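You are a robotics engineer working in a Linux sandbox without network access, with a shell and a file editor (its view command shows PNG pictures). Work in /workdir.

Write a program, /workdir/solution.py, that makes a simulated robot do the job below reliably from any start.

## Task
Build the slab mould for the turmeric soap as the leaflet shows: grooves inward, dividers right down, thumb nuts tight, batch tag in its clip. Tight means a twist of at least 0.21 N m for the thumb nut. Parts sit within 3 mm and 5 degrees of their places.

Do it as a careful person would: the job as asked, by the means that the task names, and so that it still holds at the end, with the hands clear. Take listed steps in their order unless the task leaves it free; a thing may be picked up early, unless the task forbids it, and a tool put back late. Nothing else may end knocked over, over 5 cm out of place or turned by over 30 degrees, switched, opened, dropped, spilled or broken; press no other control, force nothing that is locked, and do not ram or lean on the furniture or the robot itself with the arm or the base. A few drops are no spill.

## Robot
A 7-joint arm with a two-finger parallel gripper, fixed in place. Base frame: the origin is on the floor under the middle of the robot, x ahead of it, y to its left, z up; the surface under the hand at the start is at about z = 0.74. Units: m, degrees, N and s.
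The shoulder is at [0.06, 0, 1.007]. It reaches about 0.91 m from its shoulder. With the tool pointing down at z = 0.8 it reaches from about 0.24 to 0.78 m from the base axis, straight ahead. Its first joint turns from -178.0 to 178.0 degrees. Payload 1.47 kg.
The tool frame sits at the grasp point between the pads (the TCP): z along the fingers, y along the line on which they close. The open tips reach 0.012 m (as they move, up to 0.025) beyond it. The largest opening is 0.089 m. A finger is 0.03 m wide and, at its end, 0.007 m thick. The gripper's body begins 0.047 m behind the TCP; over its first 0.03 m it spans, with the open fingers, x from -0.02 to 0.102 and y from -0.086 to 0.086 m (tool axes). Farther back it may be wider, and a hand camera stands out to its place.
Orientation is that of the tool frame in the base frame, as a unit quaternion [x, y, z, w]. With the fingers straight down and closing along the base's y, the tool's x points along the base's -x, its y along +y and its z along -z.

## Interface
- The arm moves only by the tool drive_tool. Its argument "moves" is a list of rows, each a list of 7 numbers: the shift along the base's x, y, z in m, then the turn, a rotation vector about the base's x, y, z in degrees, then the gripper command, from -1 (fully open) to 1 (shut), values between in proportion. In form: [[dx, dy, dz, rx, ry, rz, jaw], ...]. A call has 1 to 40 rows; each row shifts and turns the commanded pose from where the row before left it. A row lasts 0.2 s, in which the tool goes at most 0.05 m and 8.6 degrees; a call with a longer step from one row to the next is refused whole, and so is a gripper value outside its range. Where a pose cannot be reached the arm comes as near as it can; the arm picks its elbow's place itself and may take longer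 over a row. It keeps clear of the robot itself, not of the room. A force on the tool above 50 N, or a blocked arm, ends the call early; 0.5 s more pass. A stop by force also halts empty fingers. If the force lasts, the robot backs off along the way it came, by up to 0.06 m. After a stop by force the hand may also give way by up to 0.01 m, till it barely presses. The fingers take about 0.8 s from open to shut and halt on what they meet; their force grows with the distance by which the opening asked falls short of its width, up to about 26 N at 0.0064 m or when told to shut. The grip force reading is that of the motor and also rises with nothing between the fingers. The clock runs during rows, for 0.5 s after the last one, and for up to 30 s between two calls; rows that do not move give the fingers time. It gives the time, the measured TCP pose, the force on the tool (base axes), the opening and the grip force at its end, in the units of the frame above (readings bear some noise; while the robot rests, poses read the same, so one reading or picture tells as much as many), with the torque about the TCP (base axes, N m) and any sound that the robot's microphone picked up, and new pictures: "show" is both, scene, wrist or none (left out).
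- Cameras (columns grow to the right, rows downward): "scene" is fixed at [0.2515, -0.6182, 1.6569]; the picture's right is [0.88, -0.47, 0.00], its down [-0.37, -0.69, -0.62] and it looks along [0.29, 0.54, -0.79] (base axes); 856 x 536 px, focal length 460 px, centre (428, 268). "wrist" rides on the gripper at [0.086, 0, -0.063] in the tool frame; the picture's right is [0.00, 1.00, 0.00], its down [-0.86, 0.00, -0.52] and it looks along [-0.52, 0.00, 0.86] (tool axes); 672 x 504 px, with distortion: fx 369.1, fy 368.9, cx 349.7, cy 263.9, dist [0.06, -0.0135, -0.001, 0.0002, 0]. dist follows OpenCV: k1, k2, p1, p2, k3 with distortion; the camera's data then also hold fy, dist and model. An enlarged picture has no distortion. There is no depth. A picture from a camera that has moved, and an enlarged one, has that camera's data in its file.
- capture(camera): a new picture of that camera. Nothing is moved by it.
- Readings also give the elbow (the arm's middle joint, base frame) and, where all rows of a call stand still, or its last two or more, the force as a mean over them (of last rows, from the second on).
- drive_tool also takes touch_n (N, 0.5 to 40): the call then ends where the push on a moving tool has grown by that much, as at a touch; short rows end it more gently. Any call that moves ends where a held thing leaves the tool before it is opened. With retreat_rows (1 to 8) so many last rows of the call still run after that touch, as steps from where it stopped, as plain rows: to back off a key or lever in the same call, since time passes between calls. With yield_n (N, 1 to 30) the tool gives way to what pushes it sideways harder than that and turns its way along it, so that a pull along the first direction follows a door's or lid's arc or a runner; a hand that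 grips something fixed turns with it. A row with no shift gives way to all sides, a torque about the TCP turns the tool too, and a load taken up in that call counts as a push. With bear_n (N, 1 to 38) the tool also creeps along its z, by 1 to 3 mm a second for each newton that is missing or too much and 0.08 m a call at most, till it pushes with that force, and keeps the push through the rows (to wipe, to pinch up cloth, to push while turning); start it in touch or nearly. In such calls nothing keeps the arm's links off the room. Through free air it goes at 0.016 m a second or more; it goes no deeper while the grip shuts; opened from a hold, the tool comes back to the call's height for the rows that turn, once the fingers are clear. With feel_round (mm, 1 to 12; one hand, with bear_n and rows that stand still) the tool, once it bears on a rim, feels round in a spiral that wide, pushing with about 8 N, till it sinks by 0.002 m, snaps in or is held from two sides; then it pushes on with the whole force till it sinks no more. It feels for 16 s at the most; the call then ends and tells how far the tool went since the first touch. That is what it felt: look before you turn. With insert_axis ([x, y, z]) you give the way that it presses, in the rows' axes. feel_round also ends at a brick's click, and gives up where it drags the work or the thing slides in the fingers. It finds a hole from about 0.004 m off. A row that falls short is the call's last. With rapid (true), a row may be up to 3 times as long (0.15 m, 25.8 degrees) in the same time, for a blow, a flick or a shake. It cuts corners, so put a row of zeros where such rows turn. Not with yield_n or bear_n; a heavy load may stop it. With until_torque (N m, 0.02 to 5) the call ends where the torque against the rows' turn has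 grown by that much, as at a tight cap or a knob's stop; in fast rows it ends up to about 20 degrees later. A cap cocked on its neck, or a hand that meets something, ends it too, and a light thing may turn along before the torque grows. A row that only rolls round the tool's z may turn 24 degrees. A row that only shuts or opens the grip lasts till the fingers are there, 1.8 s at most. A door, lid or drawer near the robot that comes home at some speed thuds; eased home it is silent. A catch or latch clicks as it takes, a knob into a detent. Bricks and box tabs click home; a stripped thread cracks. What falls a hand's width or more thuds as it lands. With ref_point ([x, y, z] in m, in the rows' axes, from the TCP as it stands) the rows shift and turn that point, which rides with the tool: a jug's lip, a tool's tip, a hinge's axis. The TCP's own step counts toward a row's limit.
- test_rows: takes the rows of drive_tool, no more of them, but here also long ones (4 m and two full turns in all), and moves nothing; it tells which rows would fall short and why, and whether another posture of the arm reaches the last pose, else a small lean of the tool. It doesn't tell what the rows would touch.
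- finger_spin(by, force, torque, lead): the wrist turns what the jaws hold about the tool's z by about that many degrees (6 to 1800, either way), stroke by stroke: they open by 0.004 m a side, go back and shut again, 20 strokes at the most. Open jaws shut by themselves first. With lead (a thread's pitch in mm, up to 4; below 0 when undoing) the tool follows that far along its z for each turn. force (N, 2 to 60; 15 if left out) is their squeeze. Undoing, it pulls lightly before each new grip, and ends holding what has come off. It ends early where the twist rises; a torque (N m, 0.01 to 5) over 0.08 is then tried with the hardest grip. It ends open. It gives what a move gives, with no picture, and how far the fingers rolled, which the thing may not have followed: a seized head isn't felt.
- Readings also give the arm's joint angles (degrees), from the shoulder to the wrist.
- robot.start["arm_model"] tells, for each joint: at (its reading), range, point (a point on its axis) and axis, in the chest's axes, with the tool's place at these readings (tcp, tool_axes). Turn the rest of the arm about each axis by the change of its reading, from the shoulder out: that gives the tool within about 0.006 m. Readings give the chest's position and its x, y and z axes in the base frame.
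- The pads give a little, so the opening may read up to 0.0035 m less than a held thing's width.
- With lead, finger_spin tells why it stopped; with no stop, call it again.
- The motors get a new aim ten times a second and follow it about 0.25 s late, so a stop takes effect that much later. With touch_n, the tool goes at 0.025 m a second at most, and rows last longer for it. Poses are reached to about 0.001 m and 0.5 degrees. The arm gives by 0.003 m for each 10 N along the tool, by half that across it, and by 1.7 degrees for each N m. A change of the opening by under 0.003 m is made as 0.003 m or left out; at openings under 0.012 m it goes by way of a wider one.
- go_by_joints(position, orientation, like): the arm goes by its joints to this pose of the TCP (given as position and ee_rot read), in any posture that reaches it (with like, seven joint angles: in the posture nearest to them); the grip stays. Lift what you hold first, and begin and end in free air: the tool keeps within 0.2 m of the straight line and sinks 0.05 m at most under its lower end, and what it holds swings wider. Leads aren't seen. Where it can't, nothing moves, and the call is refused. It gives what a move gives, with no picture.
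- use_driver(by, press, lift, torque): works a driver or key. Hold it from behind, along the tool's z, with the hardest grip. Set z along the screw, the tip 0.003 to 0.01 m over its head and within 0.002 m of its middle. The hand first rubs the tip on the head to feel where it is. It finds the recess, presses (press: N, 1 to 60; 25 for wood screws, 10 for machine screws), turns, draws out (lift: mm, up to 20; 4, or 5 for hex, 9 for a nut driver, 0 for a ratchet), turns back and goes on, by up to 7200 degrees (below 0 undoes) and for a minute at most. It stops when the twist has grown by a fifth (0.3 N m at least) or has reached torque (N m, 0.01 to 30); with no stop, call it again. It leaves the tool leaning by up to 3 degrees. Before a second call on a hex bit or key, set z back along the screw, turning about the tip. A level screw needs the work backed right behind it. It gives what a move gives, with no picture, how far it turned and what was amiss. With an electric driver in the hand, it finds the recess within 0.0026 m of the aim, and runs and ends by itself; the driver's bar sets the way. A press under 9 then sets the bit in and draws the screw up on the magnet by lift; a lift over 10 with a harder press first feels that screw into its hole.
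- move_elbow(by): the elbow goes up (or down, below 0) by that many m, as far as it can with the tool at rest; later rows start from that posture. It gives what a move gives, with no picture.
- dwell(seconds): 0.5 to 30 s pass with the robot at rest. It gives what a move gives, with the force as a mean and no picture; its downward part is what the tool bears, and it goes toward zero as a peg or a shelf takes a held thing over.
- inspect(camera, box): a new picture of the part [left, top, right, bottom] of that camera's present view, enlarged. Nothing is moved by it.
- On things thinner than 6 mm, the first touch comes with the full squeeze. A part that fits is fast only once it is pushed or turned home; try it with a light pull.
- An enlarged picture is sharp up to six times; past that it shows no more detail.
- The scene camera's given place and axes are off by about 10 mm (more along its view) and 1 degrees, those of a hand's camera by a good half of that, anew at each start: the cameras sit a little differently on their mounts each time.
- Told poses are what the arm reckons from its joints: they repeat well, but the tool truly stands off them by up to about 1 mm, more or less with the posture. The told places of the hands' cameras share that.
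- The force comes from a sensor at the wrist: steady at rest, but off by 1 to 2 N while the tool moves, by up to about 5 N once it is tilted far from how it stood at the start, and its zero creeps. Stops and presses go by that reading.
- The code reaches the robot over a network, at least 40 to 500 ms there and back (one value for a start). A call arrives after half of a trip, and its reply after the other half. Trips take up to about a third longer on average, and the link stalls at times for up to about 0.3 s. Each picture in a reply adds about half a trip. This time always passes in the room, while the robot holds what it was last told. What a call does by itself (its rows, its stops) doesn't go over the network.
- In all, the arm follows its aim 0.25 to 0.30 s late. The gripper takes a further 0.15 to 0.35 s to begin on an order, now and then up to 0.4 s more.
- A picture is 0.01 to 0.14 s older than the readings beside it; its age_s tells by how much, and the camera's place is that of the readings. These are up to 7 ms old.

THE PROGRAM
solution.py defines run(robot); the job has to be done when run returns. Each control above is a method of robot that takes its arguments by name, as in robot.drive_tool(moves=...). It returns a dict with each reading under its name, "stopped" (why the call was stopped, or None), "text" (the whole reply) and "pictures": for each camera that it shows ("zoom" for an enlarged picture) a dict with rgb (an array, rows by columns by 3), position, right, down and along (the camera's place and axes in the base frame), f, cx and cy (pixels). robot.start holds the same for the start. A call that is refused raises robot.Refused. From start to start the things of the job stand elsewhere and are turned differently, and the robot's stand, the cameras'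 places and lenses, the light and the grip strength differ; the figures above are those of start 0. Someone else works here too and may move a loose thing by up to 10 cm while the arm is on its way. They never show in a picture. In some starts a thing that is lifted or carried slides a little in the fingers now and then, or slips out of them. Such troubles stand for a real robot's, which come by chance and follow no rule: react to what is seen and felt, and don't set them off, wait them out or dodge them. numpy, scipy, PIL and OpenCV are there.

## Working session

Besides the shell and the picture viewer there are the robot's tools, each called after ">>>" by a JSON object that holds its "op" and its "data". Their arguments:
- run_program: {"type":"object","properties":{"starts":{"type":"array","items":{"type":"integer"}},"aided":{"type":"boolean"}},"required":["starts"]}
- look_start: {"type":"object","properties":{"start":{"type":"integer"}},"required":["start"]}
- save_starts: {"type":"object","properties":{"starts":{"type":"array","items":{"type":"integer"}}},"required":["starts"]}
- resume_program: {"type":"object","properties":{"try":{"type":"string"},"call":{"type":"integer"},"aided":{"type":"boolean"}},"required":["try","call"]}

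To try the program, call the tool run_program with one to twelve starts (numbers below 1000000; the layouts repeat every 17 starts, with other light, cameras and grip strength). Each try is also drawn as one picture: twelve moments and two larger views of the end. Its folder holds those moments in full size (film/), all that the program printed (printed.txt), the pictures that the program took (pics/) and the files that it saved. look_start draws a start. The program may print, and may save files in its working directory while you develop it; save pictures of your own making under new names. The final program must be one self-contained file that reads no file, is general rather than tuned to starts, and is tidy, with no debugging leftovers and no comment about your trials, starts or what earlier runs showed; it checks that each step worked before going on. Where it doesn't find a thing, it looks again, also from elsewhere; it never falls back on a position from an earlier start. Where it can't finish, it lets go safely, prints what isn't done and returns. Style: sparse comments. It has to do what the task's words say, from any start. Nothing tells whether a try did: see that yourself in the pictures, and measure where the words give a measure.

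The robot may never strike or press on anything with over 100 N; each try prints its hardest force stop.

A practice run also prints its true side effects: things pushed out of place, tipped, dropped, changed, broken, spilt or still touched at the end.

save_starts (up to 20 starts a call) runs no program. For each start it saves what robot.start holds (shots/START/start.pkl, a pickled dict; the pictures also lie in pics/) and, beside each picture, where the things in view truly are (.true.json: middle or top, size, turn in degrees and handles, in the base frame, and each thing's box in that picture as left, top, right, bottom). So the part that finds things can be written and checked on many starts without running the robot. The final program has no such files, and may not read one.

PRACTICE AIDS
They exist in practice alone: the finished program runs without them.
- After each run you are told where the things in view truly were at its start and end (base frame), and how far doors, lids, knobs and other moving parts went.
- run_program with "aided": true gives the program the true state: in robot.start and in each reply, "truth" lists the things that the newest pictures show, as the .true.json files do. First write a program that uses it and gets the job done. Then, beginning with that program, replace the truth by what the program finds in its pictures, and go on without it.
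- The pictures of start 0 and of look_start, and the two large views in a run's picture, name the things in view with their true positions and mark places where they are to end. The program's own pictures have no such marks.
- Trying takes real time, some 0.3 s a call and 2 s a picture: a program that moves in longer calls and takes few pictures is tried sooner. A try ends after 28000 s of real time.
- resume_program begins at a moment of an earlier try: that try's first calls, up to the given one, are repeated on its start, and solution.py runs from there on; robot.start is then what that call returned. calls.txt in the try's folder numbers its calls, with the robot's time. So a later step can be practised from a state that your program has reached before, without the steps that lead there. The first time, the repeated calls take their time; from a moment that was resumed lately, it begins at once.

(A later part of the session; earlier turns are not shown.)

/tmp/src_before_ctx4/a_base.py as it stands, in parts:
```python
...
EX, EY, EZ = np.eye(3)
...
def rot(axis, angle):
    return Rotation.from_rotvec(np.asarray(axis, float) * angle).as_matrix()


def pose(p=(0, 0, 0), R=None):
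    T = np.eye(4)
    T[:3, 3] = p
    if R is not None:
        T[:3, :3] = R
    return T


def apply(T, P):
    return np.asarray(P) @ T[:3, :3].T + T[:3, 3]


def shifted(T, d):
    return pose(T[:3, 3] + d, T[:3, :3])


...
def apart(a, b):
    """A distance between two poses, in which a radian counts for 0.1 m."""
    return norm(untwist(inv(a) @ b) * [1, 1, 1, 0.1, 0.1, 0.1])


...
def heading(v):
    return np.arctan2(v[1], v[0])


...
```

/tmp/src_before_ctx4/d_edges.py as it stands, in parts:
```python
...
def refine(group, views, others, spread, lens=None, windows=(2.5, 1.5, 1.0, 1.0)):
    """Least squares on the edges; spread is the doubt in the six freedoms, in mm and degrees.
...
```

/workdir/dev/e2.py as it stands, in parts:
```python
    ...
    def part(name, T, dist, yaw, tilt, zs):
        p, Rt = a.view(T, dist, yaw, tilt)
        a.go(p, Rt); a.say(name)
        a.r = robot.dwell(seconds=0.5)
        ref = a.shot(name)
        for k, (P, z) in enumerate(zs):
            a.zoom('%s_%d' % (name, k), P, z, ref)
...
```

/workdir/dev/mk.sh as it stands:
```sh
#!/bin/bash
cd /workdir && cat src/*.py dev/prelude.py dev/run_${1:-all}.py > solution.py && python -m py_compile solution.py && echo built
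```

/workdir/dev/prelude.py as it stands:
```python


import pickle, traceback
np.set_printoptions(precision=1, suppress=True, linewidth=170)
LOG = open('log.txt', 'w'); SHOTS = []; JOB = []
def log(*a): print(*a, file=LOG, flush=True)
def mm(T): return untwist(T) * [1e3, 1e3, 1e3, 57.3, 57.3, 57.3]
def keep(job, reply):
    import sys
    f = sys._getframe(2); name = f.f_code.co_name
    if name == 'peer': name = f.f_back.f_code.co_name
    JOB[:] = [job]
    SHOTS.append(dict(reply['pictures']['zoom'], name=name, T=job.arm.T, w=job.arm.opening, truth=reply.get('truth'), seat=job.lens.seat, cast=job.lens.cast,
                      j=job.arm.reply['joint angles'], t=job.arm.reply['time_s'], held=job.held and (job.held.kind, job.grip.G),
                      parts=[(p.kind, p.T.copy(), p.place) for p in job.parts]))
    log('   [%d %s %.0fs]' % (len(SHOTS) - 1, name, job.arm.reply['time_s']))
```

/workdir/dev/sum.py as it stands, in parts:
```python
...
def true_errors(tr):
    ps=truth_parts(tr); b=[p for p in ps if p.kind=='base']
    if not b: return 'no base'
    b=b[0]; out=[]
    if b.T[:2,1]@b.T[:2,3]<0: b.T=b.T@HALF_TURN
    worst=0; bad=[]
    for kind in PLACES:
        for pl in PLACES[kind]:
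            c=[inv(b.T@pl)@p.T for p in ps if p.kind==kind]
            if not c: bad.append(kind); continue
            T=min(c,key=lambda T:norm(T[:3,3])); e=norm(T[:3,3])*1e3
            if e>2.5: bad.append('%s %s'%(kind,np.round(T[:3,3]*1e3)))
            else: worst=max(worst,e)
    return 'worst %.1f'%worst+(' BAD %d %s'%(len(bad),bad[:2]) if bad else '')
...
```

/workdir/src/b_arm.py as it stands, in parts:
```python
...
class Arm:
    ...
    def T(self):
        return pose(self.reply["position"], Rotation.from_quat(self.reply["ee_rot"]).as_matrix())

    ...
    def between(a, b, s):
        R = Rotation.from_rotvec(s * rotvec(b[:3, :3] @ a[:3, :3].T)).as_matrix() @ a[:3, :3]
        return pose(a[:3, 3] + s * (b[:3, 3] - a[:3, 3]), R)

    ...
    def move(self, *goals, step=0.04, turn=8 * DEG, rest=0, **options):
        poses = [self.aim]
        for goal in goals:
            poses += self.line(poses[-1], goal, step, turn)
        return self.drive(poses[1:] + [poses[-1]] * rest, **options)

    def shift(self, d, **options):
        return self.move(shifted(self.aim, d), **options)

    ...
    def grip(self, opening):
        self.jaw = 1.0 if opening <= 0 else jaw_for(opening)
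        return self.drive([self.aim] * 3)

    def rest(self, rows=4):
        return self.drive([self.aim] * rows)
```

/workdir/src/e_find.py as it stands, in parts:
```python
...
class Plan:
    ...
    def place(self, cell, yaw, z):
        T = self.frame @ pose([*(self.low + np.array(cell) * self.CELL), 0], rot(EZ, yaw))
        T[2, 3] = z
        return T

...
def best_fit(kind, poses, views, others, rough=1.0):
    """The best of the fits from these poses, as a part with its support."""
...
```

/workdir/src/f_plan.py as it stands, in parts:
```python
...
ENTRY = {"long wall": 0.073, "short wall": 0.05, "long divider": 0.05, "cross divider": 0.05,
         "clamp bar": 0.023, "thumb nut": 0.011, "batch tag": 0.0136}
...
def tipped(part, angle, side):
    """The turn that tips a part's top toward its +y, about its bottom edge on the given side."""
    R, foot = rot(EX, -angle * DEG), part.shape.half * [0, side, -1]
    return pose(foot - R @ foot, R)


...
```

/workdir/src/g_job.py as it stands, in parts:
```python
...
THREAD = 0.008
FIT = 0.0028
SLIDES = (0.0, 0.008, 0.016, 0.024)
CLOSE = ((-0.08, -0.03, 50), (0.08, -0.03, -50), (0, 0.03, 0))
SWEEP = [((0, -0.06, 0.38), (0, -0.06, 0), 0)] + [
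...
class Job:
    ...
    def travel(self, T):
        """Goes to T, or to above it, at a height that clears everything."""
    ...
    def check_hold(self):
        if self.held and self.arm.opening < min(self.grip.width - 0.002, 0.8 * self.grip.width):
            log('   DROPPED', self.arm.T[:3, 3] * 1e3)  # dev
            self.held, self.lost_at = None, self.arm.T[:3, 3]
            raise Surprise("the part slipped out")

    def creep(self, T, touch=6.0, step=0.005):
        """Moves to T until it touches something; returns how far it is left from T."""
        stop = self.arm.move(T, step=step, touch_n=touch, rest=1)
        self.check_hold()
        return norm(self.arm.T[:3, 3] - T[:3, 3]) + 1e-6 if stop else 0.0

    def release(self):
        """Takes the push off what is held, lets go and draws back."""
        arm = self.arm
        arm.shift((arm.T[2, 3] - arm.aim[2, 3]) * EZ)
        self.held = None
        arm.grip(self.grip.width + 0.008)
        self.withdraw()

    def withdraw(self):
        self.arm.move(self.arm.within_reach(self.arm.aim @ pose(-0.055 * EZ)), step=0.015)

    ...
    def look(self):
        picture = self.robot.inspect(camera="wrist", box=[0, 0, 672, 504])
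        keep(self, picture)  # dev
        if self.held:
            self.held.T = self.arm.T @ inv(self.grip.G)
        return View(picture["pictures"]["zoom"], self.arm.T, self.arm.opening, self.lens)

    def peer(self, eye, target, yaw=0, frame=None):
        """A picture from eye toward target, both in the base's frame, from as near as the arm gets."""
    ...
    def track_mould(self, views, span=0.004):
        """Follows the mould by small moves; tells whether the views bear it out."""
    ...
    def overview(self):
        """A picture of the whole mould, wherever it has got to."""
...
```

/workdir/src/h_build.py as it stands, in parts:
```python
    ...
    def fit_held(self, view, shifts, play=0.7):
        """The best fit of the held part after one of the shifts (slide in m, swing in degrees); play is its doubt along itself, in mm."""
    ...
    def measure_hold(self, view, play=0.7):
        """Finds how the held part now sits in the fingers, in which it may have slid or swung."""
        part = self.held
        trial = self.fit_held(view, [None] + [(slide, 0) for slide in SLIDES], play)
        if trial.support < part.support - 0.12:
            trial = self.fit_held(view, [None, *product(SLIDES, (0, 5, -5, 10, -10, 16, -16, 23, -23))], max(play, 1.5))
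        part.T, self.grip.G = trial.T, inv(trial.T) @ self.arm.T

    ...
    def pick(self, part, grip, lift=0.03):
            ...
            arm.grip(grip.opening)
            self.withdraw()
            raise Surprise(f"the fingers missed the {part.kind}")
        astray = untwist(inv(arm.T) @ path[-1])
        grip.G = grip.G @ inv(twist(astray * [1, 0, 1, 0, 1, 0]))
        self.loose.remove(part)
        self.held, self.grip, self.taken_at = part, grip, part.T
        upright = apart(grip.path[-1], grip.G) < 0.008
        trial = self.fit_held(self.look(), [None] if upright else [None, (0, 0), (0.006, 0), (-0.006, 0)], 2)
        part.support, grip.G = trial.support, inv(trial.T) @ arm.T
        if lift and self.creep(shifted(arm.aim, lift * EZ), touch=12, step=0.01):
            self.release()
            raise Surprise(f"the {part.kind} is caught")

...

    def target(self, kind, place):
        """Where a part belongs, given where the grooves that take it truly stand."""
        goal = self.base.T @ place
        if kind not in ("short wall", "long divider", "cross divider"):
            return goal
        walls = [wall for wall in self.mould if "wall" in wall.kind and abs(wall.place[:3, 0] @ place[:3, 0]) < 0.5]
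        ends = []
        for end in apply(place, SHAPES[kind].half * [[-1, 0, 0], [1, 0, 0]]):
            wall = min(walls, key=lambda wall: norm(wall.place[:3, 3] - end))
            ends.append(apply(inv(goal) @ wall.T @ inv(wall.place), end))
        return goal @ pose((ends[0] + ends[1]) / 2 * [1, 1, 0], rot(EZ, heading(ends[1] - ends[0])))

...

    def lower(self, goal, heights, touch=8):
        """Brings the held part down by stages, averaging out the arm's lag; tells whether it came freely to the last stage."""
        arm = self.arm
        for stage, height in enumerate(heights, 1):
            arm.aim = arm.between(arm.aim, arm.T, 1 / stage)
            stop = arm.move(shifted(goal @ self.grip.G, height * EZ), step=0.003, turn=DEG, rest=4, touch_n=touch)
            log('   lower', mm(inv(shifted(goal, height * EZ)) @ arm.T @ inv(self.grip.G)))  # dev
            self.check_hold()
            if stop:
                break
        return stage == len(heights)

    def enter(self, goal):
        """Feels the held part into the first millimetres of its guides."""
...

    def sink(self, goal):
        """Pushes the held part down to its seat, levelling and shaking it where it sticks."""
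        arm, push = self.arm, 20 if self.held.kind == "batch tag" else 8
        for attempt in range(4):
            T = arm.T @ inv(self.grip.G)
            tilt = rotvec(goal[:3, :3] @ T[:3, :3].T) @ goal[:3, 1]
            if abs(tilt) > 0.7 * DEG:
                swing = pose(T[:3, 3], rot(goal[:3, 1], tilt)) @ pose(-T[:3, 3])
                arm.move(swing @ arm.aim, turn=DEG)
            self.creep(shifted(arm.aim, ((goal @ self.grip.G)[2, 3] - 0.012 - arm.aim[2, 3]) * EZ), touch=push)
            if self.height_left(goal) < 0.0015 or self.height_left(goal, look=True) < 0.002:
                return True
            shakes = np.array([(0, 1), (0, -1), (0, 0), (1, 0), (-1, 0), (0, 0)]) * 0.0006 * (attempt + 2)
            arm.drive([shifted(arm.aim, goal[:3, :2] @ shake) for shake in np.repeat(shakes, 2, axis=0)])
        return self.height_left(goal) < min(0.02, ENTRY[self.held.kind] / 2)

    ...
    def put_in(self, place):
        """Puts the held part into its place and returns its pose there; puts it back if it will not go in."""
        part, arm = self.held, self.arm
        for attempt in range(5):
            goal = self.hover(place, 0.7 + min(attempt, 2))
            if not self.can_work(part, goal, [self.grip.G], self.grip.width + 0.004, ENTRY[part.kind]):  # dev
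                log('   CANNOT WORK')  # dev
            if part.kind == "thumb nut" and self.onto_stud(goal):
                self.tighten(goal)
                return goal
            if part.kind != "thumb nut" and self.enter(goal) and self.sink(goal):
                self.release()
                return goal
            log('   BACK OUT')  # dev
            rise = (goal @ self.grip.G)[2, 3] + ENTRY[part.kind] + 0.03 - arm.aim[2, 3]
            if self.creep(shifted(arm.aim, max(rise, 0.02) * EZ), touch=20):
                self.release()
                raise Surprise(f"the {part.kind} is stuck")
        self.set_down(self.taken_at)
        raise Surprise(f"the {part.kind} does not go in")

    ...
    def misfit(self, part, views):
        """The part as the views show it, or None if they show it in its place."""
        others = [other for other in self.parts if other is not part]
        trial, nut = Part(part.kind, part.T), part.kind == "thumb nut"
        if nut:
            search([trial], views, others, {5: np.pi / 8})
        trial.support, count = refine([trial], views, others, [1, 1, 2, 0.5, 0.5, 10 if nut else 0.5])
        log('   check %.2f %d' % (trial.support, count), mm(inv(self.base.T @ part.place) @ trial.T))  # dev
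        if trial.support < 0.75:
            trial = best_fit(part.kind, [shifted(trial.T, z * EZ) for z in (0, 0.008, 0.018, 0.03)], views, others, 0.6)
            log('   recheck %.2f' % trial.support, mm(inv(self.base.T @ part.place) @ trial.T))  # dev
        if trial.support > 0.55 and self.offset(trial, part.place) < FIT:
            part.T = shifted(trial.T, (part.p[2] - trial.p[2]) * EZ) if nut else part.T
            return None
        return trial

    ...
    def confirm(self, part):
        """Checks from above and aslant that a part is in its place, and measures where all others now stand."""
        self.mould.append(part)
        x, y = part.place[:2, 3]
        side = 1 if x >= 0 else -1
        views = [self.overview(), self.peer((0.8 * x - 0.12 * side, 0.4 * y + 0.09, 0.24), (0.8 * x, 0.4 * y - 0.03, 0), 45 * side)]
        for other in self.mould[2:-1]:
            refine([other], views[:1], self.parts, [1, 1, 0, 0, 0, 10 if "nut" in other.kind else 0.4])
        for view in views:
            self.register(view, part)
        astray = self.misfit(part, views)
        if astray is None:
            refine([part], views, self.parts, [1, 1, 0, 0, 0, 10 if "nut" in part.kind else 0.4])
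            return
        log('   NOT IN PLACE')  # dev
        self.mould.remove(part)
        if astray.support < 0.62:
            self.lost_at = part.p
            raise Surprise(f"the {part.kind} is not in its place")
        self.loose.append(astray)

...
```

View /tmp/m.png

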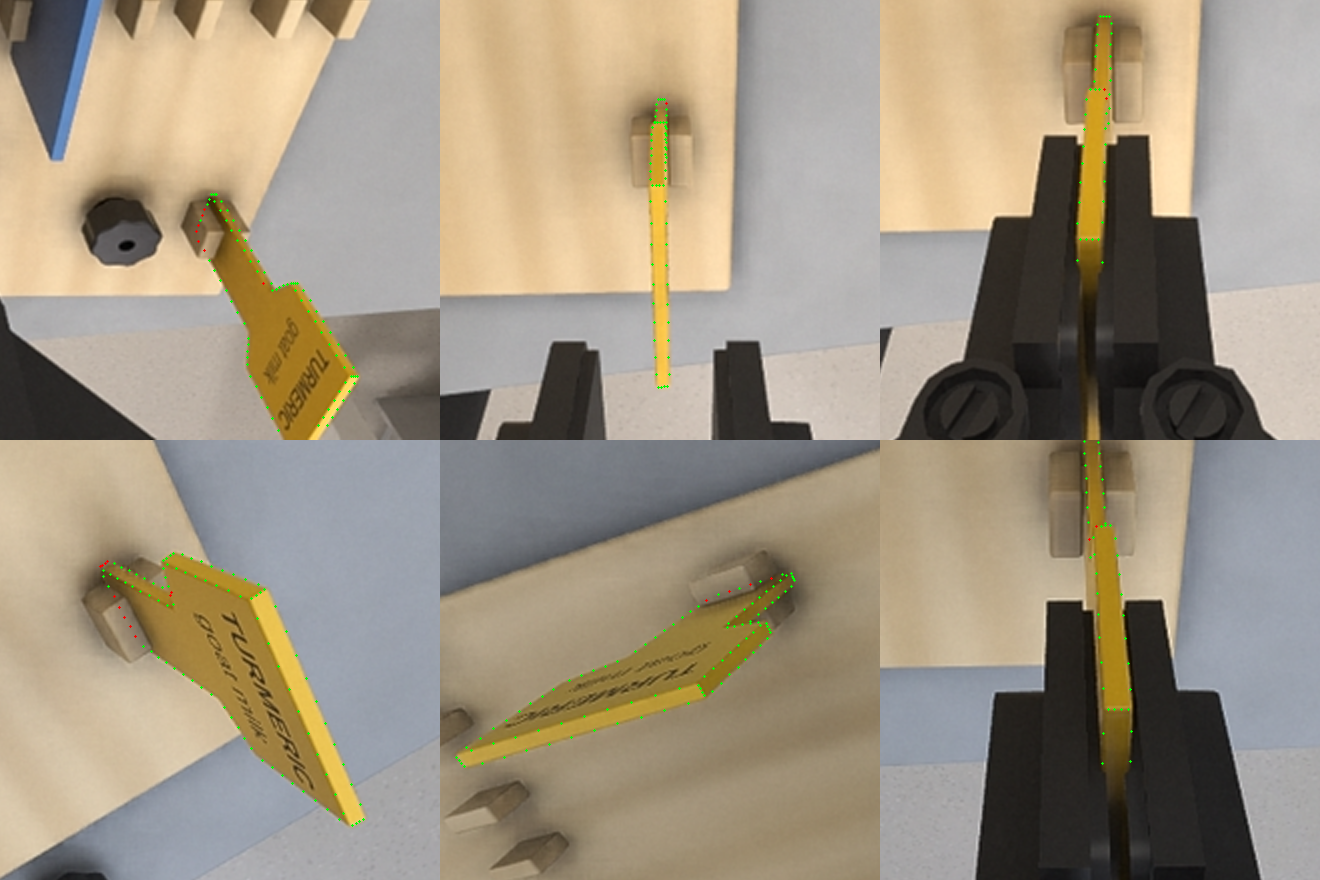

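```bash
cd /workdir && cat > dev/ed.py <<'EOF'
def sub(path, old, new):
    path = '/workdir/src/' + path
    s = open(path).read(); assert s.count(old) == 1, (path, old, s.count(old)); open(path, 'w').write(s.replace(old, new))
def span(path, start, end, new):
    path = '/workdir/src/' + path
    s = open(path).read(); i = s.index(start); j = s.index(end, i) if end else len(s); open(path, 'w').write(s[:i] + new + s[j:])
EOF
cd dev && python - <<'EOF'
from ed import *
sub('g_job.py', '''        arm.shift((arm.T[2, 3] - arm.aim[2, 3]) * EZ)
        self.held = None
        arm.grip(self.grip.width + 0.008)
        self.withdraw()
''', '''        arm.move(arm.between(arm.aim, arm.T, 1), rest=2)
        thin, self.held = self.held.kind == "batch tag" and self.grip.width < 0.01, None
        arm.grip(self.grip.width + 0.008)
        if thin:
            # The tag can lean in its clip: nearly shut fingers stand it upright again.
            arm.grip(self.grip.width + 0.0025)
            arm.rest()
            arm.move(arm.aim @ pose(-0.03 * EZ), step=0.004)
        self.withdraw()
'''.replace("arm.move(arm.between(arm.aim, arm.T, 1), rest=2)", "arm.move(arm.T, rest=2)"))
sub('g_job.py', "FIT = 0.0028\n", "FIT = 0.0028\nSLOT_THROAT = 0.0221\n")
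sub('h_build.py', '''        if trial.support < part.support - 0.12:
            trial = self.fit_held(view, [None, *product(SLIDES, (0, 5, -5, 10, -10, 16, -16, 23, -23))], max(play, 1.5))
''', '''        if trial.support < max(part.support - 0.12, 0.68):
            trial = self.fit_held(view, [None, *product(SLIDES, (0, 5, -5, 10, -10, 16, -16, 23, -23))], 3.5)
''')
sub('h_build.py', "[None] if upright else [None, (0, 0), (0.006, 0), (-0.006, 0)], 2)", "[None] if upright else [None, (0, 0), (0.006, 0), (-0.006, 0)], 2 if upright else 4)")
span('h_build.py', '    def target(self, kind, place):', '    def lower(self', '''    def guides(self, kind, place):
        """The parts of the mould whose grooves or slots take a part at this place."""
        kinds = ("long wall", "short wall", "long divider") if "wall" in kind or "divider" in kind else ()
        return [part for part in self.mould if part.kind in kinds and abs(part.place[:3, 0] @ place[:3, 0]) < 0.5]

    def target(self, kind, place):
        """Where a part belongs, given where the grooves and slots that take it truly stand."""
        goal, ends, slots = self.base.T @ place, [], []
        for guide in self.guides(kind, place):
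            along = (guide.place[:3, 3] - place[:3, 3]) @ place[:3, 0]
            point = apply(inv(goal) @ guide.T @ inv(guide.place) @ place, along * EX)
            (ends if "wall" in guide.kind else slots).append(point * [1, 1, 0])
        if len(ends) < 2:
            return goal
        first, last = sorted(ends, key=lambda point: point[0])
        middle = (first + last) / 2
        if slots:
            middle = middle + np.clip((np.mean(slots, axis=0) - middle) * [1, 0.5, 0], -0.001, 0.001)
        return goal @ pose(middle, rot(EZ, heading(last - first)))

    def hover(self, place, play):
        """Brings the held part over its place and measures both; returns the pose at which it belongs."""
        arm, kind = self.arm, self.held.kind
        self.travel(shifted(self.base.T @ place @ self.grip.G, (ENTRY[kind] + 0.018) * EZ))
        for _ in range(3):
            before = self.grip.G
            self.creep(shifted(self.base.T @ place @ before, (ENTRY[kind] + 0.018) * EZ), step=0.02)
            arm.rest()
            self.check_hold()
            view = self.look()
            self.measure_hold(view, play)
            if self.track_mould([view]) or self.track_mould([view], 0.012):
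                for guide in self.guides(kind, place):
                    refine([guide], [view], self.parts + [self.held], [0.3, 0.3, 0, 0, 0, 0.15])
            if apart(before, self.grip.G) < 0.006:
                break
            arm.shift(0.02 * EZ)
        return self.target(kind, place)

''')
sub('h_build.py', '''    def sink(self, goal):
''', '''    def interlock(self, goal):
        """Pecks round with the held cross divider until its slots and those of the long dividers take each other."""
        arm = self.arm
        self.creep(shifted(goal @ self.grip.G, (SLOT_THROAT + 0.006) * EZ), touch=6)
        free = arm.load
        for peck in range(14):
            spot = goal @ pose(rot(EZ, 2.4 * peck) @ EX * np.sqrt(peck) * [0.00055, 0.00035, 0]) @ self.grip.G
            arm.move(pose([*spot[:2, 3], arm.aim[2, 3]], spot[:3, :3]), rest=1)
            stop = self.creep(shifted(spot, (SLOT_THROAT - 0.003) * EZ), touch=4, step=0.001)
            force, torque = arm.load - free
            log('   peck %.1f %.2f' % (force, torque), mm(inv(goal) @ arm.T @ inv(self.grip.G))[:3])  # dev
            if not stop and force < 2 and abs(torque) < 0.06:
                return True
            arm.shift((arm.T[2, 3] + 0.0012 - arm.aim[2, 3]) * EZ, rest=1)
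            if peck % 4 == 2:
                arm.move(*[shifted(arm.aim, goal[:3, 0] * s) for s in (0.0028, -0.0028, 0)], step=0.001)
                self.measure_hold(self.look())
        return False

    def sink(self, goal):
''')
sub('h_build.py', '''            if part.kind != "thumb nut" and self.enter(goal) and self.sink(goal):
''', '''            if part.kind != "thumb nut" and self.enter(goal) and (part.kind != "cross divider" or self.interlock(goal)) and self.sink(goal):
''')
sub('h_build.py', '''        x, y = part.place[:2, 3]
        side = 1 if x >= 0 else -1
        views = [self.overview(), self.peer((0.8 * x - 0.12 * side, 0.4 * y + 0.09, 0.24), (0.8 * x, 0.4 * y - 0.03, 0), 45 * side)]
''', '''        top, views = apply(part.place, part.shape.half[2] * EZ), [self.overview()]
        for side in (1, -1) if part.kind == "batch tag" else (1 if top[0] >= 0 else -1,):
            views.append(self.peer(top + [-0.08 * side, 0.08, 0.2], top + [0.025 * side, -0.025, 0], 45 * side))
''')
sub('h_build.py', '''            trial = best_fit(part.kind, [shifted(trial.T, z * EZ) for z in (0, 0.008, 0.018, 0.03)], views, others, 0.6)
''', '''            starts = [shifted(part.T, z * EZ) for z in (0, 0.008, 0.018, 0.03)] + [part.T @ tipped(part, a, 0) for a in (6, -6)]
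            trial = best_fit(part.kind, [trial.T] + starts, views, others, 0.6)
''')
EOF
cd .. && python - <<'EOF'
p='dev/prelude.py'; s=open(p).read()
if 'LIMIT' not in s:
    s=s.replace("    log('   [%d %s","    if job.arm.reply['time_s'] > LIMIT: raise RuntimeError('dev time limit')\n    log('   [%d %s").replace("JOB = []","JOB = []; LIMIT = 2600")
open(p,'w').write(s)
EOF
dev/mk.sh
```

```text
built
```

>>> {"op": "run_program", "data": {"starts": [102,104,105,107,109,8,111,112,113,114,116,118], "aided": true}}

```text
start 102: the program ran to its end; ended at 2606 s after 980 calls; force stops 0; side effects: none; picture: runs/018_start102/film.png
truly, at the start (base frame, m): mould base middle [0.553, 0.003, 0.786], turned -89.0 degrees; short mould wall middle [0.647, -0.406, 0.773], turned -6.0 degrees; long divider middle [0.585, 0.344, 0.773], turned 0.0 degrees; clamp bar middle [0.585, 0.262, 0.754], turned -90.0 degrees; long mould wall middle [0.591, 0.536, 0.765], turned -17.0 degrees; long mould wall middle [0.585, 0.388, 0.773], turned 180.0 degrees; long divider middle [0.585, 0.306, 0.773], turned 0.0 degrees; clamp bar middle [0.585, 0.214, 0.754], turned -90.0 degrees; short mould wall middle [0.642, -0.452, 0.773], turned -6.0 degrees; cross divider middle [0.663, -0.24, 0.773], turned -6.0 degrees; cross divider middle [0.659, -0.281, 0.773], turned -6.0 degrees; cross divider middle [0.655, -0.322, 0.773], turned -6.0 degrees; batch tag middle [0.478, -0.436, 0.789], turned -6.0 degrees; cross divider middle [0.651, -0.362, 0.773], turned -6.0 degrees; thumb nut middle [0.528, -0.214, 0.756], turned -118.0 degrees; thumb nut middle [0.444, -0.253, 0.756], turned -143.0 degrees
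truly, at the end (base frame, m): mould base middle [0.553, 0.003, 0.786], turned -89.0 degrees; short mould wall middle [0.552, 0.117, 0.785], turned -179.0 degrees; long divider middle [0.581, 0.003, 0.785], turned -89.0 degrees; clamp bar middle [0.557, -0.131, 0.816], turned -89.0 degrees; long mould wall middle [0.642, 0.005, 0.785], turned 91.0 degrees; long mould wall middle [0.466, 0.001, 0.785], turned -89.0 degrees; long divider middle [0.527, 0.002, 0.785], turned -89.0 degrees; clamp bar middle [0.551, 0.137, 0.816], turned -89.0 degrees; short mould wall middle [0.557, -0.112, 0.785], turned 1.0 degrees; cross divider middle [0.553, 0.069, 0.785], turned 1.0 degrees; cross divider middle [0.554, 0.025, 0.785], turned 1.0 degrees; cross divider middle [0.555, -0.019, 0.785], turned 1.0 degrees; batch tag middle [0.448, 0.001, 0.801], turned -89.0 degrees; cross divider middle [0.556, -0.063, 0.785], turned 1.0 degrees; thumb nut middle [0.463, 0.135, 0.83], turned -70.0 degrees; thumb nut middle [0.639, 0.139, 0.83], turned -113.0 degrees

start 104: the program ran to its end; ended at 1961 s after 756 calls; force stops 0; side effects: none; picture: runs/018_start104/film.png
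truly, at the start (base frame, m): mould base middle [0.554, -0.002, 0.786], turned -87.0 degrees; short mould wall middle [0.606, -0.394, 0.773], turned 2.0 degrees; long divider middle [0.527, 0.357, 0.773], turned 1.0 degrees; clamp bar middle [0.529, 0.275, 0.754], turned -89.0 degrees; long mould wall middle [0.546, 0.522, 0.77], turned -21.0 degrees; long mould wall middle [0.39, 0.22, 0.773], turned -90.0 degrees; long divider middle [0.528, 0.319, 0.773], turned 1.0 degrees; clamp bar middle [0.53, 0.227, 0.754], turned -89.0 degrees; short mould wall middle [0.608, -0.44, 0.773], turned 2.0 degrees; cross divider middle [0.601, -0.227, 0.773], turned 2.0 degrees; cross divider middle [0.602, -0.268, 0.773], turned 2.0 degrees; cross divider middle [0.604, -0.309, 0.773], turned 2.0 degrees; batch tag middle [0.443, -0.446, 0.789], turned 2.0 degrees; cross divider middle [0.605, -0.35, 0.773], turned 2.0 degrees; thumb nut middle [0.466, -0.232, 0.756], turned -88.0 degrees; thumb nut middle [0.371, -0.262, 0.751], turned 113.0 degrees
truly, at the end (base frame, m): mould base middle [0.554, -0.002, 0.786], turned -87.0 degrees; short mould wall middle [0.56, -0.116, 0.785], turned 2.0 degrees; long divider middle [0.582, -0.001, 0.785], turned -87.0 degrees; clamp bar middle [0.559, -0.135, 0.816], turned -87.0 degrees; long mould wall middle [0.466, -0.005, 0.785], turned -87.0 degrees; long mould wall middle [0.643, 0.002, 0.785], turned 93.0 degrees; long divider middle [0.528, -0.003, 0.785], turned -87.0 degrees; clamp bar middle [0.548, 0.132, 0.816], turned -87.0 degrees; short mould wall middle [0.55, 0.112, 0.785], turned -178.0 degrees; cross divider middle [0.552, 0.064, 0.785], turned 2.0 degrees; cross divider middle [0.554, 0.02, 0.785], turned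 2.0 degrees; cross divider middle [0.556, -0.023, 0.785], turned 2.0 degrees; batch tag middle [0.445, -0.451, 0.789], turned 3.0 degrees; cross divider middle [0.558, -0.068, 0.785], turned 2.0 degrees; thumb nut middle [0.636, 0.136, 0.83], turned -74.0 degrees; thumb nut middle [0.708, 0.031, 0.748], turned -126.0 degrees

start 105: the simulator could not run this start; take another

start 107: the program ran to its end; ended at 2362 s after 727 calls; force stops 0; side effects: none; picture: runs/018_start107/film.png
truly, at the start (base frame, m): mould base middle [0.477, 0.013, 0.786], turned -93.0 degrees; short mould wall middle [0.564, -0.395, 0.773], turned -1.0 degrees; long divider middle [0.485, 0.344, 0.773], turned 0.0 degrees; clamp bar middle [0.485, 0.262, 0.754], turned -90.0 degrees; long mould wall middle [0.605, 0.514, 0.765], turned -175.0 degrees; long mould wall middle [0.485, 0.388, 0.773], turned 180.0 degrees; long divider middle [0.485, 0.306, 0.773], turned 0.0 degrees; clamp bar middle [0.485, 0.214, 0.754], turned -90.0 degrees; short mould wall middle [0.563, -0.441, 0.773], turned -1.0 degrees; cross divider middle [0.566, -0.228, 0.773], turned -1.0 degrees; cross divider middle [0.565, -0.269, 0.773], turned -1.0 degrees; cross divider middle [0.565, -0.31, 0.773], turned -1.0 degrees; batch tag middle [0.398, -0.439, 0.789], turned -1.0 degrees; cross divider middle [0.564, -0.351, 0.773], turned -1.0 degrees; thumb nut middle [0.431, -0.226, 0.756], turned -91.0 degrees; thumb nut middle [0.371, -0.271, 0.756], turned -24.0 degrees
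truly, at the end (base frame, m): mould base middle [0.475, 0.014, 0.786], turned -93.0 degrees; short mould wall middle [0.468, -0.1, 0.785], turned -3.0 degrees; long divider middle [0.502, 0.012, 0.785], turned 86.0 degrees; clamp bar middle [0.467, -0.119, 0.816], turned -93.0 degrees; long mould wall middle [0.564, 0.009, 0.785], turned 87.0 degrees; long mould wall middle [0.386, 0.019, 0.785], turned -93.0 degrees; long divider middle [0.448, 0.016, 0.785], turned 86.0 degrees; clamp bar middle [0.482, 0.148, 0.816], turned -93.0 degrees; short mould wall middle [0.483, 0.128, 0.785], turned 176.0 degrees; cross divider middle [0.48, 0.08, 0.785], turned -3.0 degrees; cross divider middle [0.477, 0.036, 0.785], turned -3.0 degrees; cross divider middle [0.474, -0.008, 0.785], turned -3.0 degrees; batch tag middle [0.365, 0.019, 0.801], turned 87.0 degrees; cross divider middle [0.47, -0.052, 0.785], turned -4.0 degrees; thumb nut middle [0.556, -0.125, 0.83], turned -57.0 degrees; thumb nut middle [0.394, 0.152, 0.83], turned 19.0 degrees

start 109: the program ran to its end; ended at 1985 s after 583 calls; force stops 0; side effects: none; picture: runs/018_start109/film.png
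truly, at the start (base frame, m): mould base middle [0.403, 0.351, 0.786], turned -47.0 degrees; short mould wall middle [0.724, 0.103, 0.773], turned 42.0 degrees; long divider middle [0.17, 0.586, 0.773], turned 45.0 degrees; clamp bar middle [0.228, 0.528, 0.754], turned -45.0 degrees; long mould wall middle [0.077, 0.763, 0.765], turned -123.0 degrees; long mould wall middle [0.139, 0.617, 0.773], turned -135.0 degrees; long divider middle [0.197, 0.559, 0.773], turned 45.0 degrees; clamp bar middle [0.262, 0.494, 0.754], turned -45.0 degrees; short mould wall middle [0.755, 0.068, 0.773], turned 42.0 degrees; cross divider middle [0.613, 0.227, 0.773], turned 42.0 degrees; cross divider middle [0.64, 0.197, 0.773], turned 42.0 degrees; cross divider middle [0.668, 0.166, 0.773], turned 42.0 degrees; batch tag middle [0.631, -0.041, 0.789], turned 42.0 degrees; cross divider middle [0.695, 0.135, 0.773], turned 42.0 degrees; thumb nut middle [0.512, 0.138, 0.756], turned -48.0 degrees; thumb nut middle [0.534, 0.089, 0.756], turned 115.0 degrees
truly, at the end (base frame, m): mould base middle [0.403, 0.351, 0.786], turned -47.0 degrees; short mould wall middle [0.481, 0.268, 0.785], turned 43.0 degrees; long divider middle [0.423, 0.37, 0.785], turned 133.0 degrees; clamp bar middle [0.495, 0.253, 0.816], turned -46.0 degrees; long mould wall middle [0.468, 0.411, 0.785], turned 133.0 degrees; long mould wall middle [0.339, 0.29, 0.785], turned -47.0 degrees; long divider middle [0.384, 0.333, 0.785], turned 133.0 degrees; clamp bar middle [0.311, 0.449, 0.816], turned -47.0 degrees; short mould wall middle [0.326, 0.435, 0.785], turned -137.0 degrees; cross divider middle [0.359, 0.399, 0.785], turned 43.0 degrees; cross divider middle [0.389, 0.367, 0.785],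 turned 43.0 degrees; cross divider middle [0.419, 0.334, 0.785], turned 43.0 degrees; batch tag middle [0.324, 0.275, 0.801], turned 133.0 degrees; cross divider middle [0.449, 0.304, 0.785], turned 43.0 degrees; thumb nut middle [0.376, 0.509, 0.83], turned -28.0 degrees; thumb nut middle [0.559, 0.313, 0.83], turned 110.0 degrees

start 8: the simulator could not run this start; take another

start 111: the program ran to its end; ended at 2183 s after 695 calls; force stops 0; side effects: none; picture: runs/018_start111/film.png
truly, at the start (base frame, m): mould base middle [0.572, -0.05, 0.786], turned -88.0 degrees; short mould wall middle [0.657, -0.445, 0.773], turned 1.0 degrees; long divider middle [0.585, 0.294, 0.773], turned 0.0 degrees; clamp bar middle [0.522, 0.208, 0.754], turned 81.0 degrees; long mould wall middle [0.585, 0.388, 0.773], turned 180.0 degrees; long mould wall middle [0.585, 0.338, 0.773], turned 180.0 degrees; long divider middle [0.585, 0.256, 0.773], turned 0.0 degrees; clamp bar middle [0.599, 0.492, 0.746], turned 105.0 degrees; short mould wall middle [0.657, -0.491, 0.773], turned 1.0 degrees; cross divider middle [0.653, -0.278, 0.773], turned 1.0 degrees; cross divider middle [0.654, -0.319, 0.773], turned 1.0 degrees; cross divider middle [0.655, -0.36, 0.773], turned 1.0 degrees; batch tag middle [0.492, -0.494, 0.789], turned 1.0 degrees; cross divider middle [0.656, -0.401, 0.773], turned 1.0 degrees; thumb nut middle [0.518, -0.281, 0.756], turned -89.0 degrees; thumb nut middle [0.398, -0.292, 0.748], turned -107.0 degrees
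truly, at the end (base frame, m): mould base middle [0.572, -0.05, 0.786], turned -88.0 degrees; short mould wall middle [0.57, 0.064, 0.785], turned -178.0 degrees; long divider middle [0.6, -0.05, 0.785], turned -88.0 degrees; clamp bar middle [0.576, -0.184, 0.816], turned 92.0 degrees; long mould wall middle [0.484, -0.053, 0.785], turned -88.0 degrees; long mould wall middle [0.661, -0.048, 0.785], turned 92.0 degrees; long divider middle [0.546, -0.051, 0.785], turned -88.0 degrees; clamp bar middle [0.569, 0.084, 0.816], turned 92.0 degrees; short mould wall middle [0.576, -0.165, 0.785], turned 2.0 degrees; cross divider middle [0.573, -0.029, 0.785], turned 1.0 degrees; cross divider middle [0.574, -0.073, 0.785], turned 2.0 degrees; cross divider middle [0.575, -0.117, 0.785], turned 2.0 degrees; batch tag middle [0.463, -0.054, 0.801], turned -88.0 degrees; cross divider middle [0.571, 0.016, 0.785], turned 1.0 degrees; thumb nut middle [0.48, 0.081, 0.83], turned -73.0 degrees; thumb nut middle [0.656, 0.086, 0.83], turned -81.0 degrees

start 112: the simulator could not run this start; take another

start 113: the program ran to its end; ended at 2324 s after 692 calls; force stops 0; side effects: none; picture: runs/018_start113/film.png
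truly, at the start (base frame, m): mould base middle [0.583, 0.11, 0.786], turned -88.0 degrees; short mould wall middle [0.661, -0.284, 0.773], turned -1.0 degrees; long divider middle [0.592, 0.459, 0.773], turned 0.0 degrees; clamp bar middle [0.593, 0.377, 0.754], turned -90.0 degrees; long mould wall middle [0.616, 0.617, 0.749], turned 1.0 degrees; long mould wall middle [0.592, 0.503, 0.773], turned -180.0 degrees; long divider middle [0.592, 0.421, 0.773], turned 0.0 degrees; clamp bar middle [0.593, 0.329, 0.754], turned -90.0 degrees; short mould wall middle [0.66, -0.33, 0.773], turned -1.0 degrees; cross divider middle [0.665, -0.117, 0.773], turned -1.0 degrees; cross divider middle [0.664, -0.158, 0.773], turned -1.0 degrees; cross divider middle [0.663, -0.199, 0.773], turned -1.0 degrees; batch tag middle [0.495, -0.326, 0.789], turned -1.0 degrees; cross divider middle [0.662, -0.24, 0.773], turned -1.0 degrees; thumb nut middle [0.53, -0.114, 0.756], turned -91.0 degrees; thumb nut middle [0.416, -0.132, 0.748], turned -158.0 degrees
truly, at the end (base frame, m): mould base middle [0.583, 0.11, 0.786], turned -88.0 degrees; short mould wall middle [0.661, -0.284, 0.773], turned -1.0 degrees; long divider middle [0.592, 0.459, 0.773], turned 0.0 degrees; clamp bar middle [0.593, 0.377, 0.754], turned -90.0 degrees; long mould wall middle [0.565, 0.135, 0.795], turned -10.0 degrees; long mould wall middle [0.672, 0.112, 0.785], turned 92.0 degrees; long divider middle [0.592, 0.421, 0.773], turned 0.0 degrees; clamp bar middle [0.593, 0.329, 0.754], turned -90.0 degrees; short mould wall middle [0.66, -0.33, 0.773], turned -1.0 degrees; cross divider middle [0.665, -0.117, 0.773], turned -1.0 degrees; cross divider middle [0.664, -0.158, 0.773], turned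 -1.0 degrees; cross divider middle [0.663, -0.199, 0.773], turned -1.0 degrees; batch tag middle [0.495, -0.326, 0.789], turned -1.0 degrees; cross divider middle [0.662, -0.24, 0.773], turned -1.0 degrees; thumb nut middle [0.53, -0.114, 0.756], turned -91.0 degrees; thumb nut middle [0.416, -0.132, 0.748], turned -158.0 degrees

start 114: the program ran to its end; ended at 2169 s after 758 calls; force stops 0; side effects: none; picture: runs/018_start114/film.png
truly, at the start (base frame, m): mould base middle [0.547, 0.059, 0.786], turned -87.0 degrees; short mould wall middle [0.602, -0.357, 0.773], turned -1.0 degrees; long divider middle [0.535, 0.394, 0.773], turned 0.0 degrees; clamp bar middle [0.535, 0.312, 0.754], turned -90.0 degrees; long mould wall middle [0.544, 0.578, 0.77], turned 146.0 degrees; long mould wall middle [0.535, 0.438, 0.773], turned -180.0 degrees; long divider middle [0.535, 0.356, 0.773], turned 0.0 degrees; clamp bar middle [0.535, 0.264, 0.754], turned -90.0 degrees; short mould wall middle [0.601, -0.403, 0.773], turned -1.0 degrees; cross divider middle [0.605, -0.19, 0.773], turned -1.0 degrees; cross divider middle [0.604, -0.231, 0.773], turned -1.0 degrees; cross divider middle [0.603, -0.272, 0.773], turned -1.0 degrees; batch tag middle [0.436, -0.4, 0.789], turned -1.0 degrees; cross divider middle [0.603, -0.313, 0.773], turned -1.0 degrees; thumb nut middle [0.442, -0.17, 0.756], turned -127.0 degrees; thumb nut middle [0.424, -0.239, 0.756], turned -91.0 degrees
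truly, at the end (base frame, m): mould base middle [0.547, 0.059, 0.786], turned -87.0 degrees; short mould wall middle [0.555, -0.055, 0.785], turned 3.0 degrees; long divider middle [0.576, 0.061, 0.785], turned 93.0 degrees; clamp bar middle [0.555, -0.074, 0.816], turned -86.0 degrees; long mould wall middle [0.46, 0.054, 0.785], turned -87.0 degrees; long mould wall middle [0.636, 0.064, 0.785], turned 93.0 degrees; long divider middle [0.521, 0.058, 0.785], turned 93.0 degrees; clamp bar middle [0.54, 0.193, 0.816], turned -87.0 degrees; short mould wall middle [0.542, 0.173, 0.785], turned -177.0 degrees; cross divider middle [0.545, 0.125, 0.785], turned 3.0 degrees; cross divider middle [0.547, 0.081, 0.785], turned 3.0 degrees; cross divider middle [0.55, 0.038, 0.785], turned 3.0 degrees; batch tag middle [0.439, 0.053, 0.801], turned 93.0 degrees; cross divider middle [0.552, -0.006, 0.785], turned 3.0 degrees; thumb nut middle [0.643, -0.07, 0.83], turned -111.0 degrees; thumb nut middle [0.467, -0.08, 0.83], turned -71.0 degrees

start 116: the program ran to its end; ended at 2014 s after 606 calls; force stops 0; side effects: none; picture: runs/018_start116/film.png
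truly, at the start (base frame, m): mould base middle [0.582, 0.154, 0.786], turned -89.0 degrees; short mould wall middle [0.656, -0.232, 0.773], turned 3.0 degrees; long divider middle [0.592, 0.52, 0.773], turned 0.0 degrees; clamp bar middle [0.592, 0.438, 0.754], turned -90.0 degrees; long mould wall middle [0.592, 0.614, 0.773], turned 180.0 degrees; long mould wall middle [0.592, 0.564, 0.773], turned 180.0 degrees; long divider middle [0.592, 0.482, 0.773], turned 0.0 degrees; clamp bar middle [0.592, 0.39, 0.754], turned -90.0 degrees; short mould wall middle [0.659, -0.278, 0.773], turned 3.0 degrees; cross divider middle [0.648, -0.065, 0.773], turned 3.0 degrees; cross divider middle [0.65, -0.106, 0.773], turned 3.0 degrees; cross divider middle [0.652, -0.147, 0.773], turned 3.0 degrees; batch tag middle [0.494, -0.286, 0.789], turned 3.0 degrees; cross divider middle [0.654, -0.188, 0.773], turned 3.0 degrees; thumb nut middle [0.464, -0.056, 0.756], turned -91.0 degrees; thumb nut middle [0.411, -0.1, 0.748], turned 44.0 degrees
truly, at the end (base frame, m): mould base middle [0.581, 0.154, 0.786], turned -90.0 degrees; short mould wall middle [0.583, 0.041, 0.785], turned 0.0 degrees; long divider middle [0.609, 0.155, 0.785], turned 91.0 degrees; clamp bar middle [0.582, 0.02, 0.816], turned -89.0 degrees; long mould wall middle [0.493, 0.153, 0.785], turned -90.0 degrees; long mould wall middle [0.67, 0.156, 0.785], turned 90.0 degrees; long divider middle [0.555, 0.154, 0.785], turned 91.0 degrees; clamp bar middle [0.58, 0.289, 0.816], turned -89.0 degrees; short mould wall middle [0.581, 0.269, 0.785], turned -179.0 degrees; cross divider middle [0.583, 0.089, 0.785], turned 1.0 degrees; cross divider middle [0.583, 0.133, 0.785], turned 1.0 degrees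; cross divider middle [0.582, 0.177, 0.785], turned 1.0 degrees; batch tag middle [0.472, 0.153, 0.801], turned 90.0 degrees; cross divider middle [0.581, 0.221, 0.785], turned 1.0 degrees; thumb nut middle [0.492, 0.288, 0.83], turned -63.0 degrees; thumb nut middle [0.67, 0.021, 0.83], turned 19.0 degrees

start 118: the program did not end by itself; ended at 717 s after 294 calls; force stops 0; side effects: none; picture: runs/018_start118/film.png
truly, at the start (base frame, m): mould base middle [0.541, 0.048, 0.786], turned -88.0 degrees; short mould wall middle [0.606, -0.331, 0.773], turned 1.0 degrees; long divider middle [0.536, 0.403, 0.773], turned -5.0 degrees; clamp bar middle [0.528, 0.322, 0.754], turned -95.0 degrees; long mould wall middle [0.56, 0.558, 0.749], turned 175.0 degrees; long mould wall middle [0.54, 0.447, 0.773], turned 175.0 degrees; long divider middle [0.532, 0.365, 0.773], turned -5.0 degrees; clamp bar middle [0.524, 0.274, 0.754], turned -95.0 degrees; short mould wall middle [0.606, -0.377, 0.773], turned 1.0 degrees; cross divider middle [0.604, -0.164, 0.773], turned 1.0 degrees; cross divider middle [0.604, -0.205, 0.773], turned 1.0 degrees; cross divider middle [0.605, -0.246, 0.773], turned 1.0 degrees; batch tag middle [0.441, -0.378, 0.789], turned 1.0 degrees; cross divider middle [0.605, -0.287, 0.773], turned 1.0 degrees; thumb nut middle [0.469, -0.165, 0.756], turned -89.0 degrees; thumb nut middle [0.369, -0.189, 0.748], turned -54.0 degrees
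truly, at the end (base frame, m): mould base middle [0.541, 0.048, 0.786], turned -88.0 degrees; short mould wall middle [0.606, -0.331, 0.773], turned 1.0 degrees; long divider middle [0.536, 0.403, 0.773], turned -5.0 degrees; clamp bar middle [0.528, 0.322, 0.754], turned -95.0 degrees; long mould wall middle [0.511, 0.079, 0.792], turned 173.0 degrees; long mould wall middle [0.63, 0.051, 0.785], turned 92.0 degrees; long divider middle [0.532, 0.365, 0.773], turned -5.0 degrees; clamp bar middle [0.524, 0.274, 0.754], turned -95.0 degrees; short mould wall middle [0.606, -0.377, 0.773], turned 1.0 degrees; cross divider middle [0.604, -0.164, 0.773], turned 1.0 degrees; cross divider middle [0.604, -0.205, 0.773], turned 1.0 degrees; cross divider middle [0.605, -0.246, 0.773], turned 1.0 degrees; batch tag middle [0.441, -0.378, 0.789], turned 1.0 degrees; cross divider middle [0.605, -0.287, 0.773], turned 1.0 degrees; thumb nut middle [0.469, -0.165, 0.756], turned -89.0 degrees; thumb nut middle [0.369, -0.189, 0.748], turned -54.0 degrees
```

```bash
cd /workdir; sed -i "s/if not c: bad.append(kind); continue/if not c or kind=='thumb nut': continue/" dev/sum.py; python dev/sum.py 018; for d in runs/018*; do echo $d $(stat -c '%y' $d/solution.py $d/log.txt 2>/dev/null | cut -c12-19); done; cat runs/018_start118/printed.txt | tail -5; ls runs/018_start105; df -h /workdir | tail -1; free -g | head -2
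```

```text
018_start8 L8    left 0.4 |  | minchk 0.86 | 
018_start102 L0 RuntimeError: dev time limit | worst 2.3 BAD 1 ['batch tag [0. 5. 0.]'] | minchk 0.29 | tn:felt bt:recheck bt:notin bt:recheck bt:notin bt:recheck bt:notin bt:recheck bt:notin bt:recheck bt:notin bt:recheck bt:notin bt:back bt:recheck bt:notin bt:recheck bt:notin bt:recheck bt:notin bt:recheck bt:notin bt:recheck bt:notin bt:recheck bt:notin
018_start104 L2 <run_path>.Trouble: there is no way to take the thumb nut | worst 2.2 BAD 1 ['batch tag [443. -22. -12.]'] | minchk 0.90 | [the fingers missed the thumb nut] [the nut did not come tight]x2 rearr:tn [there is no way to take the thumb nut] rearr:tn [there is no way to take the thumb nut] rearr:tn [the thumb nut has moved] rearr:tn [there is no way to take the thumb nut]
018_start105 L3    [42 study 322s] |  | minchk 1.00 | lw:DROP
018_start107 L5 DONE 2361s | worst 2.0 | minchk 0.49 | :refused tn:felt tn:recheck tn:felt bt:recheck bt:notin bt:recheck bt:notin bt:recheck bt:notin
018_start109 L7 DONE 1984s | worst 1.7 | minchk 0.86 | tn:felt
018_start111 L9 DONE 2182s | worst 2.0 | minchk 0.56 | [the fingers met something] tn:felt rearr:tn [the thumb nut has moved] tn:felt bt:recheck bt:notin
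018_start112 L10    [40 overview 317s] |  | minchk 0.88 | :refused sw:DROP
018_start113 L11 <run_path>.Trouble: no long wall is in sight | worst 1.3 BAD 12 ['long wall [-26.  71.  10.]', 'short wall [  64. -282.  -12.]'] | minchk 0.93 | rearr:lw [the fingers missed the long wall] [no long wall is in sight]x6
018_start114 L12 DONE 2169s | worst 2.1 | minchk 0.29 | tn:felt bt:recheck bt:notin bt:recheck bt:notin bt:recheck bt:notin bt:recheck bt:notin bt:recheck bt:notin
018_start116 L14 DONE 2013s | worst 2.2 | minchk 0.57 | lw:refusedx2 tn:feltx2 bt:recheck bt:notin
018_start118 L16     guess thumb nut [ 468.7 -165.2  756.5] 0.91 |  | minchk 0.92 | rearr:lw [the fingers missed the long wall] [no long wall is in sight]
runs/018_start102 05:00:28 06:14:35
runs/018_start104 05:00:17 05:51:10
runs/018_start105 05:00:28 05:06:30
runs/018_start107 05:00:44 06:07:25
runs/018_start109 05:00:43 05:58:20
runs/018_start111 05:00:17 06:01:36
runs/018_start112 05:00:44 05:06:37
runs/018_start113 05:00:28 06:09:33
runs/018_start114 05:00:17 06:03:00
runs/018_start116 05:00:44 05:59:09
runs/018_start118 05:00:17 05:24:28
runs/018_start8 05:00:28 05:06:29
log.txt
pics
printed.txt
solution.py
/dev/vda        252G  6.8G   75G   9% /
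               total        used        free      shared  buff/cache   available
Mem:               3           0           2           0           1           3
```

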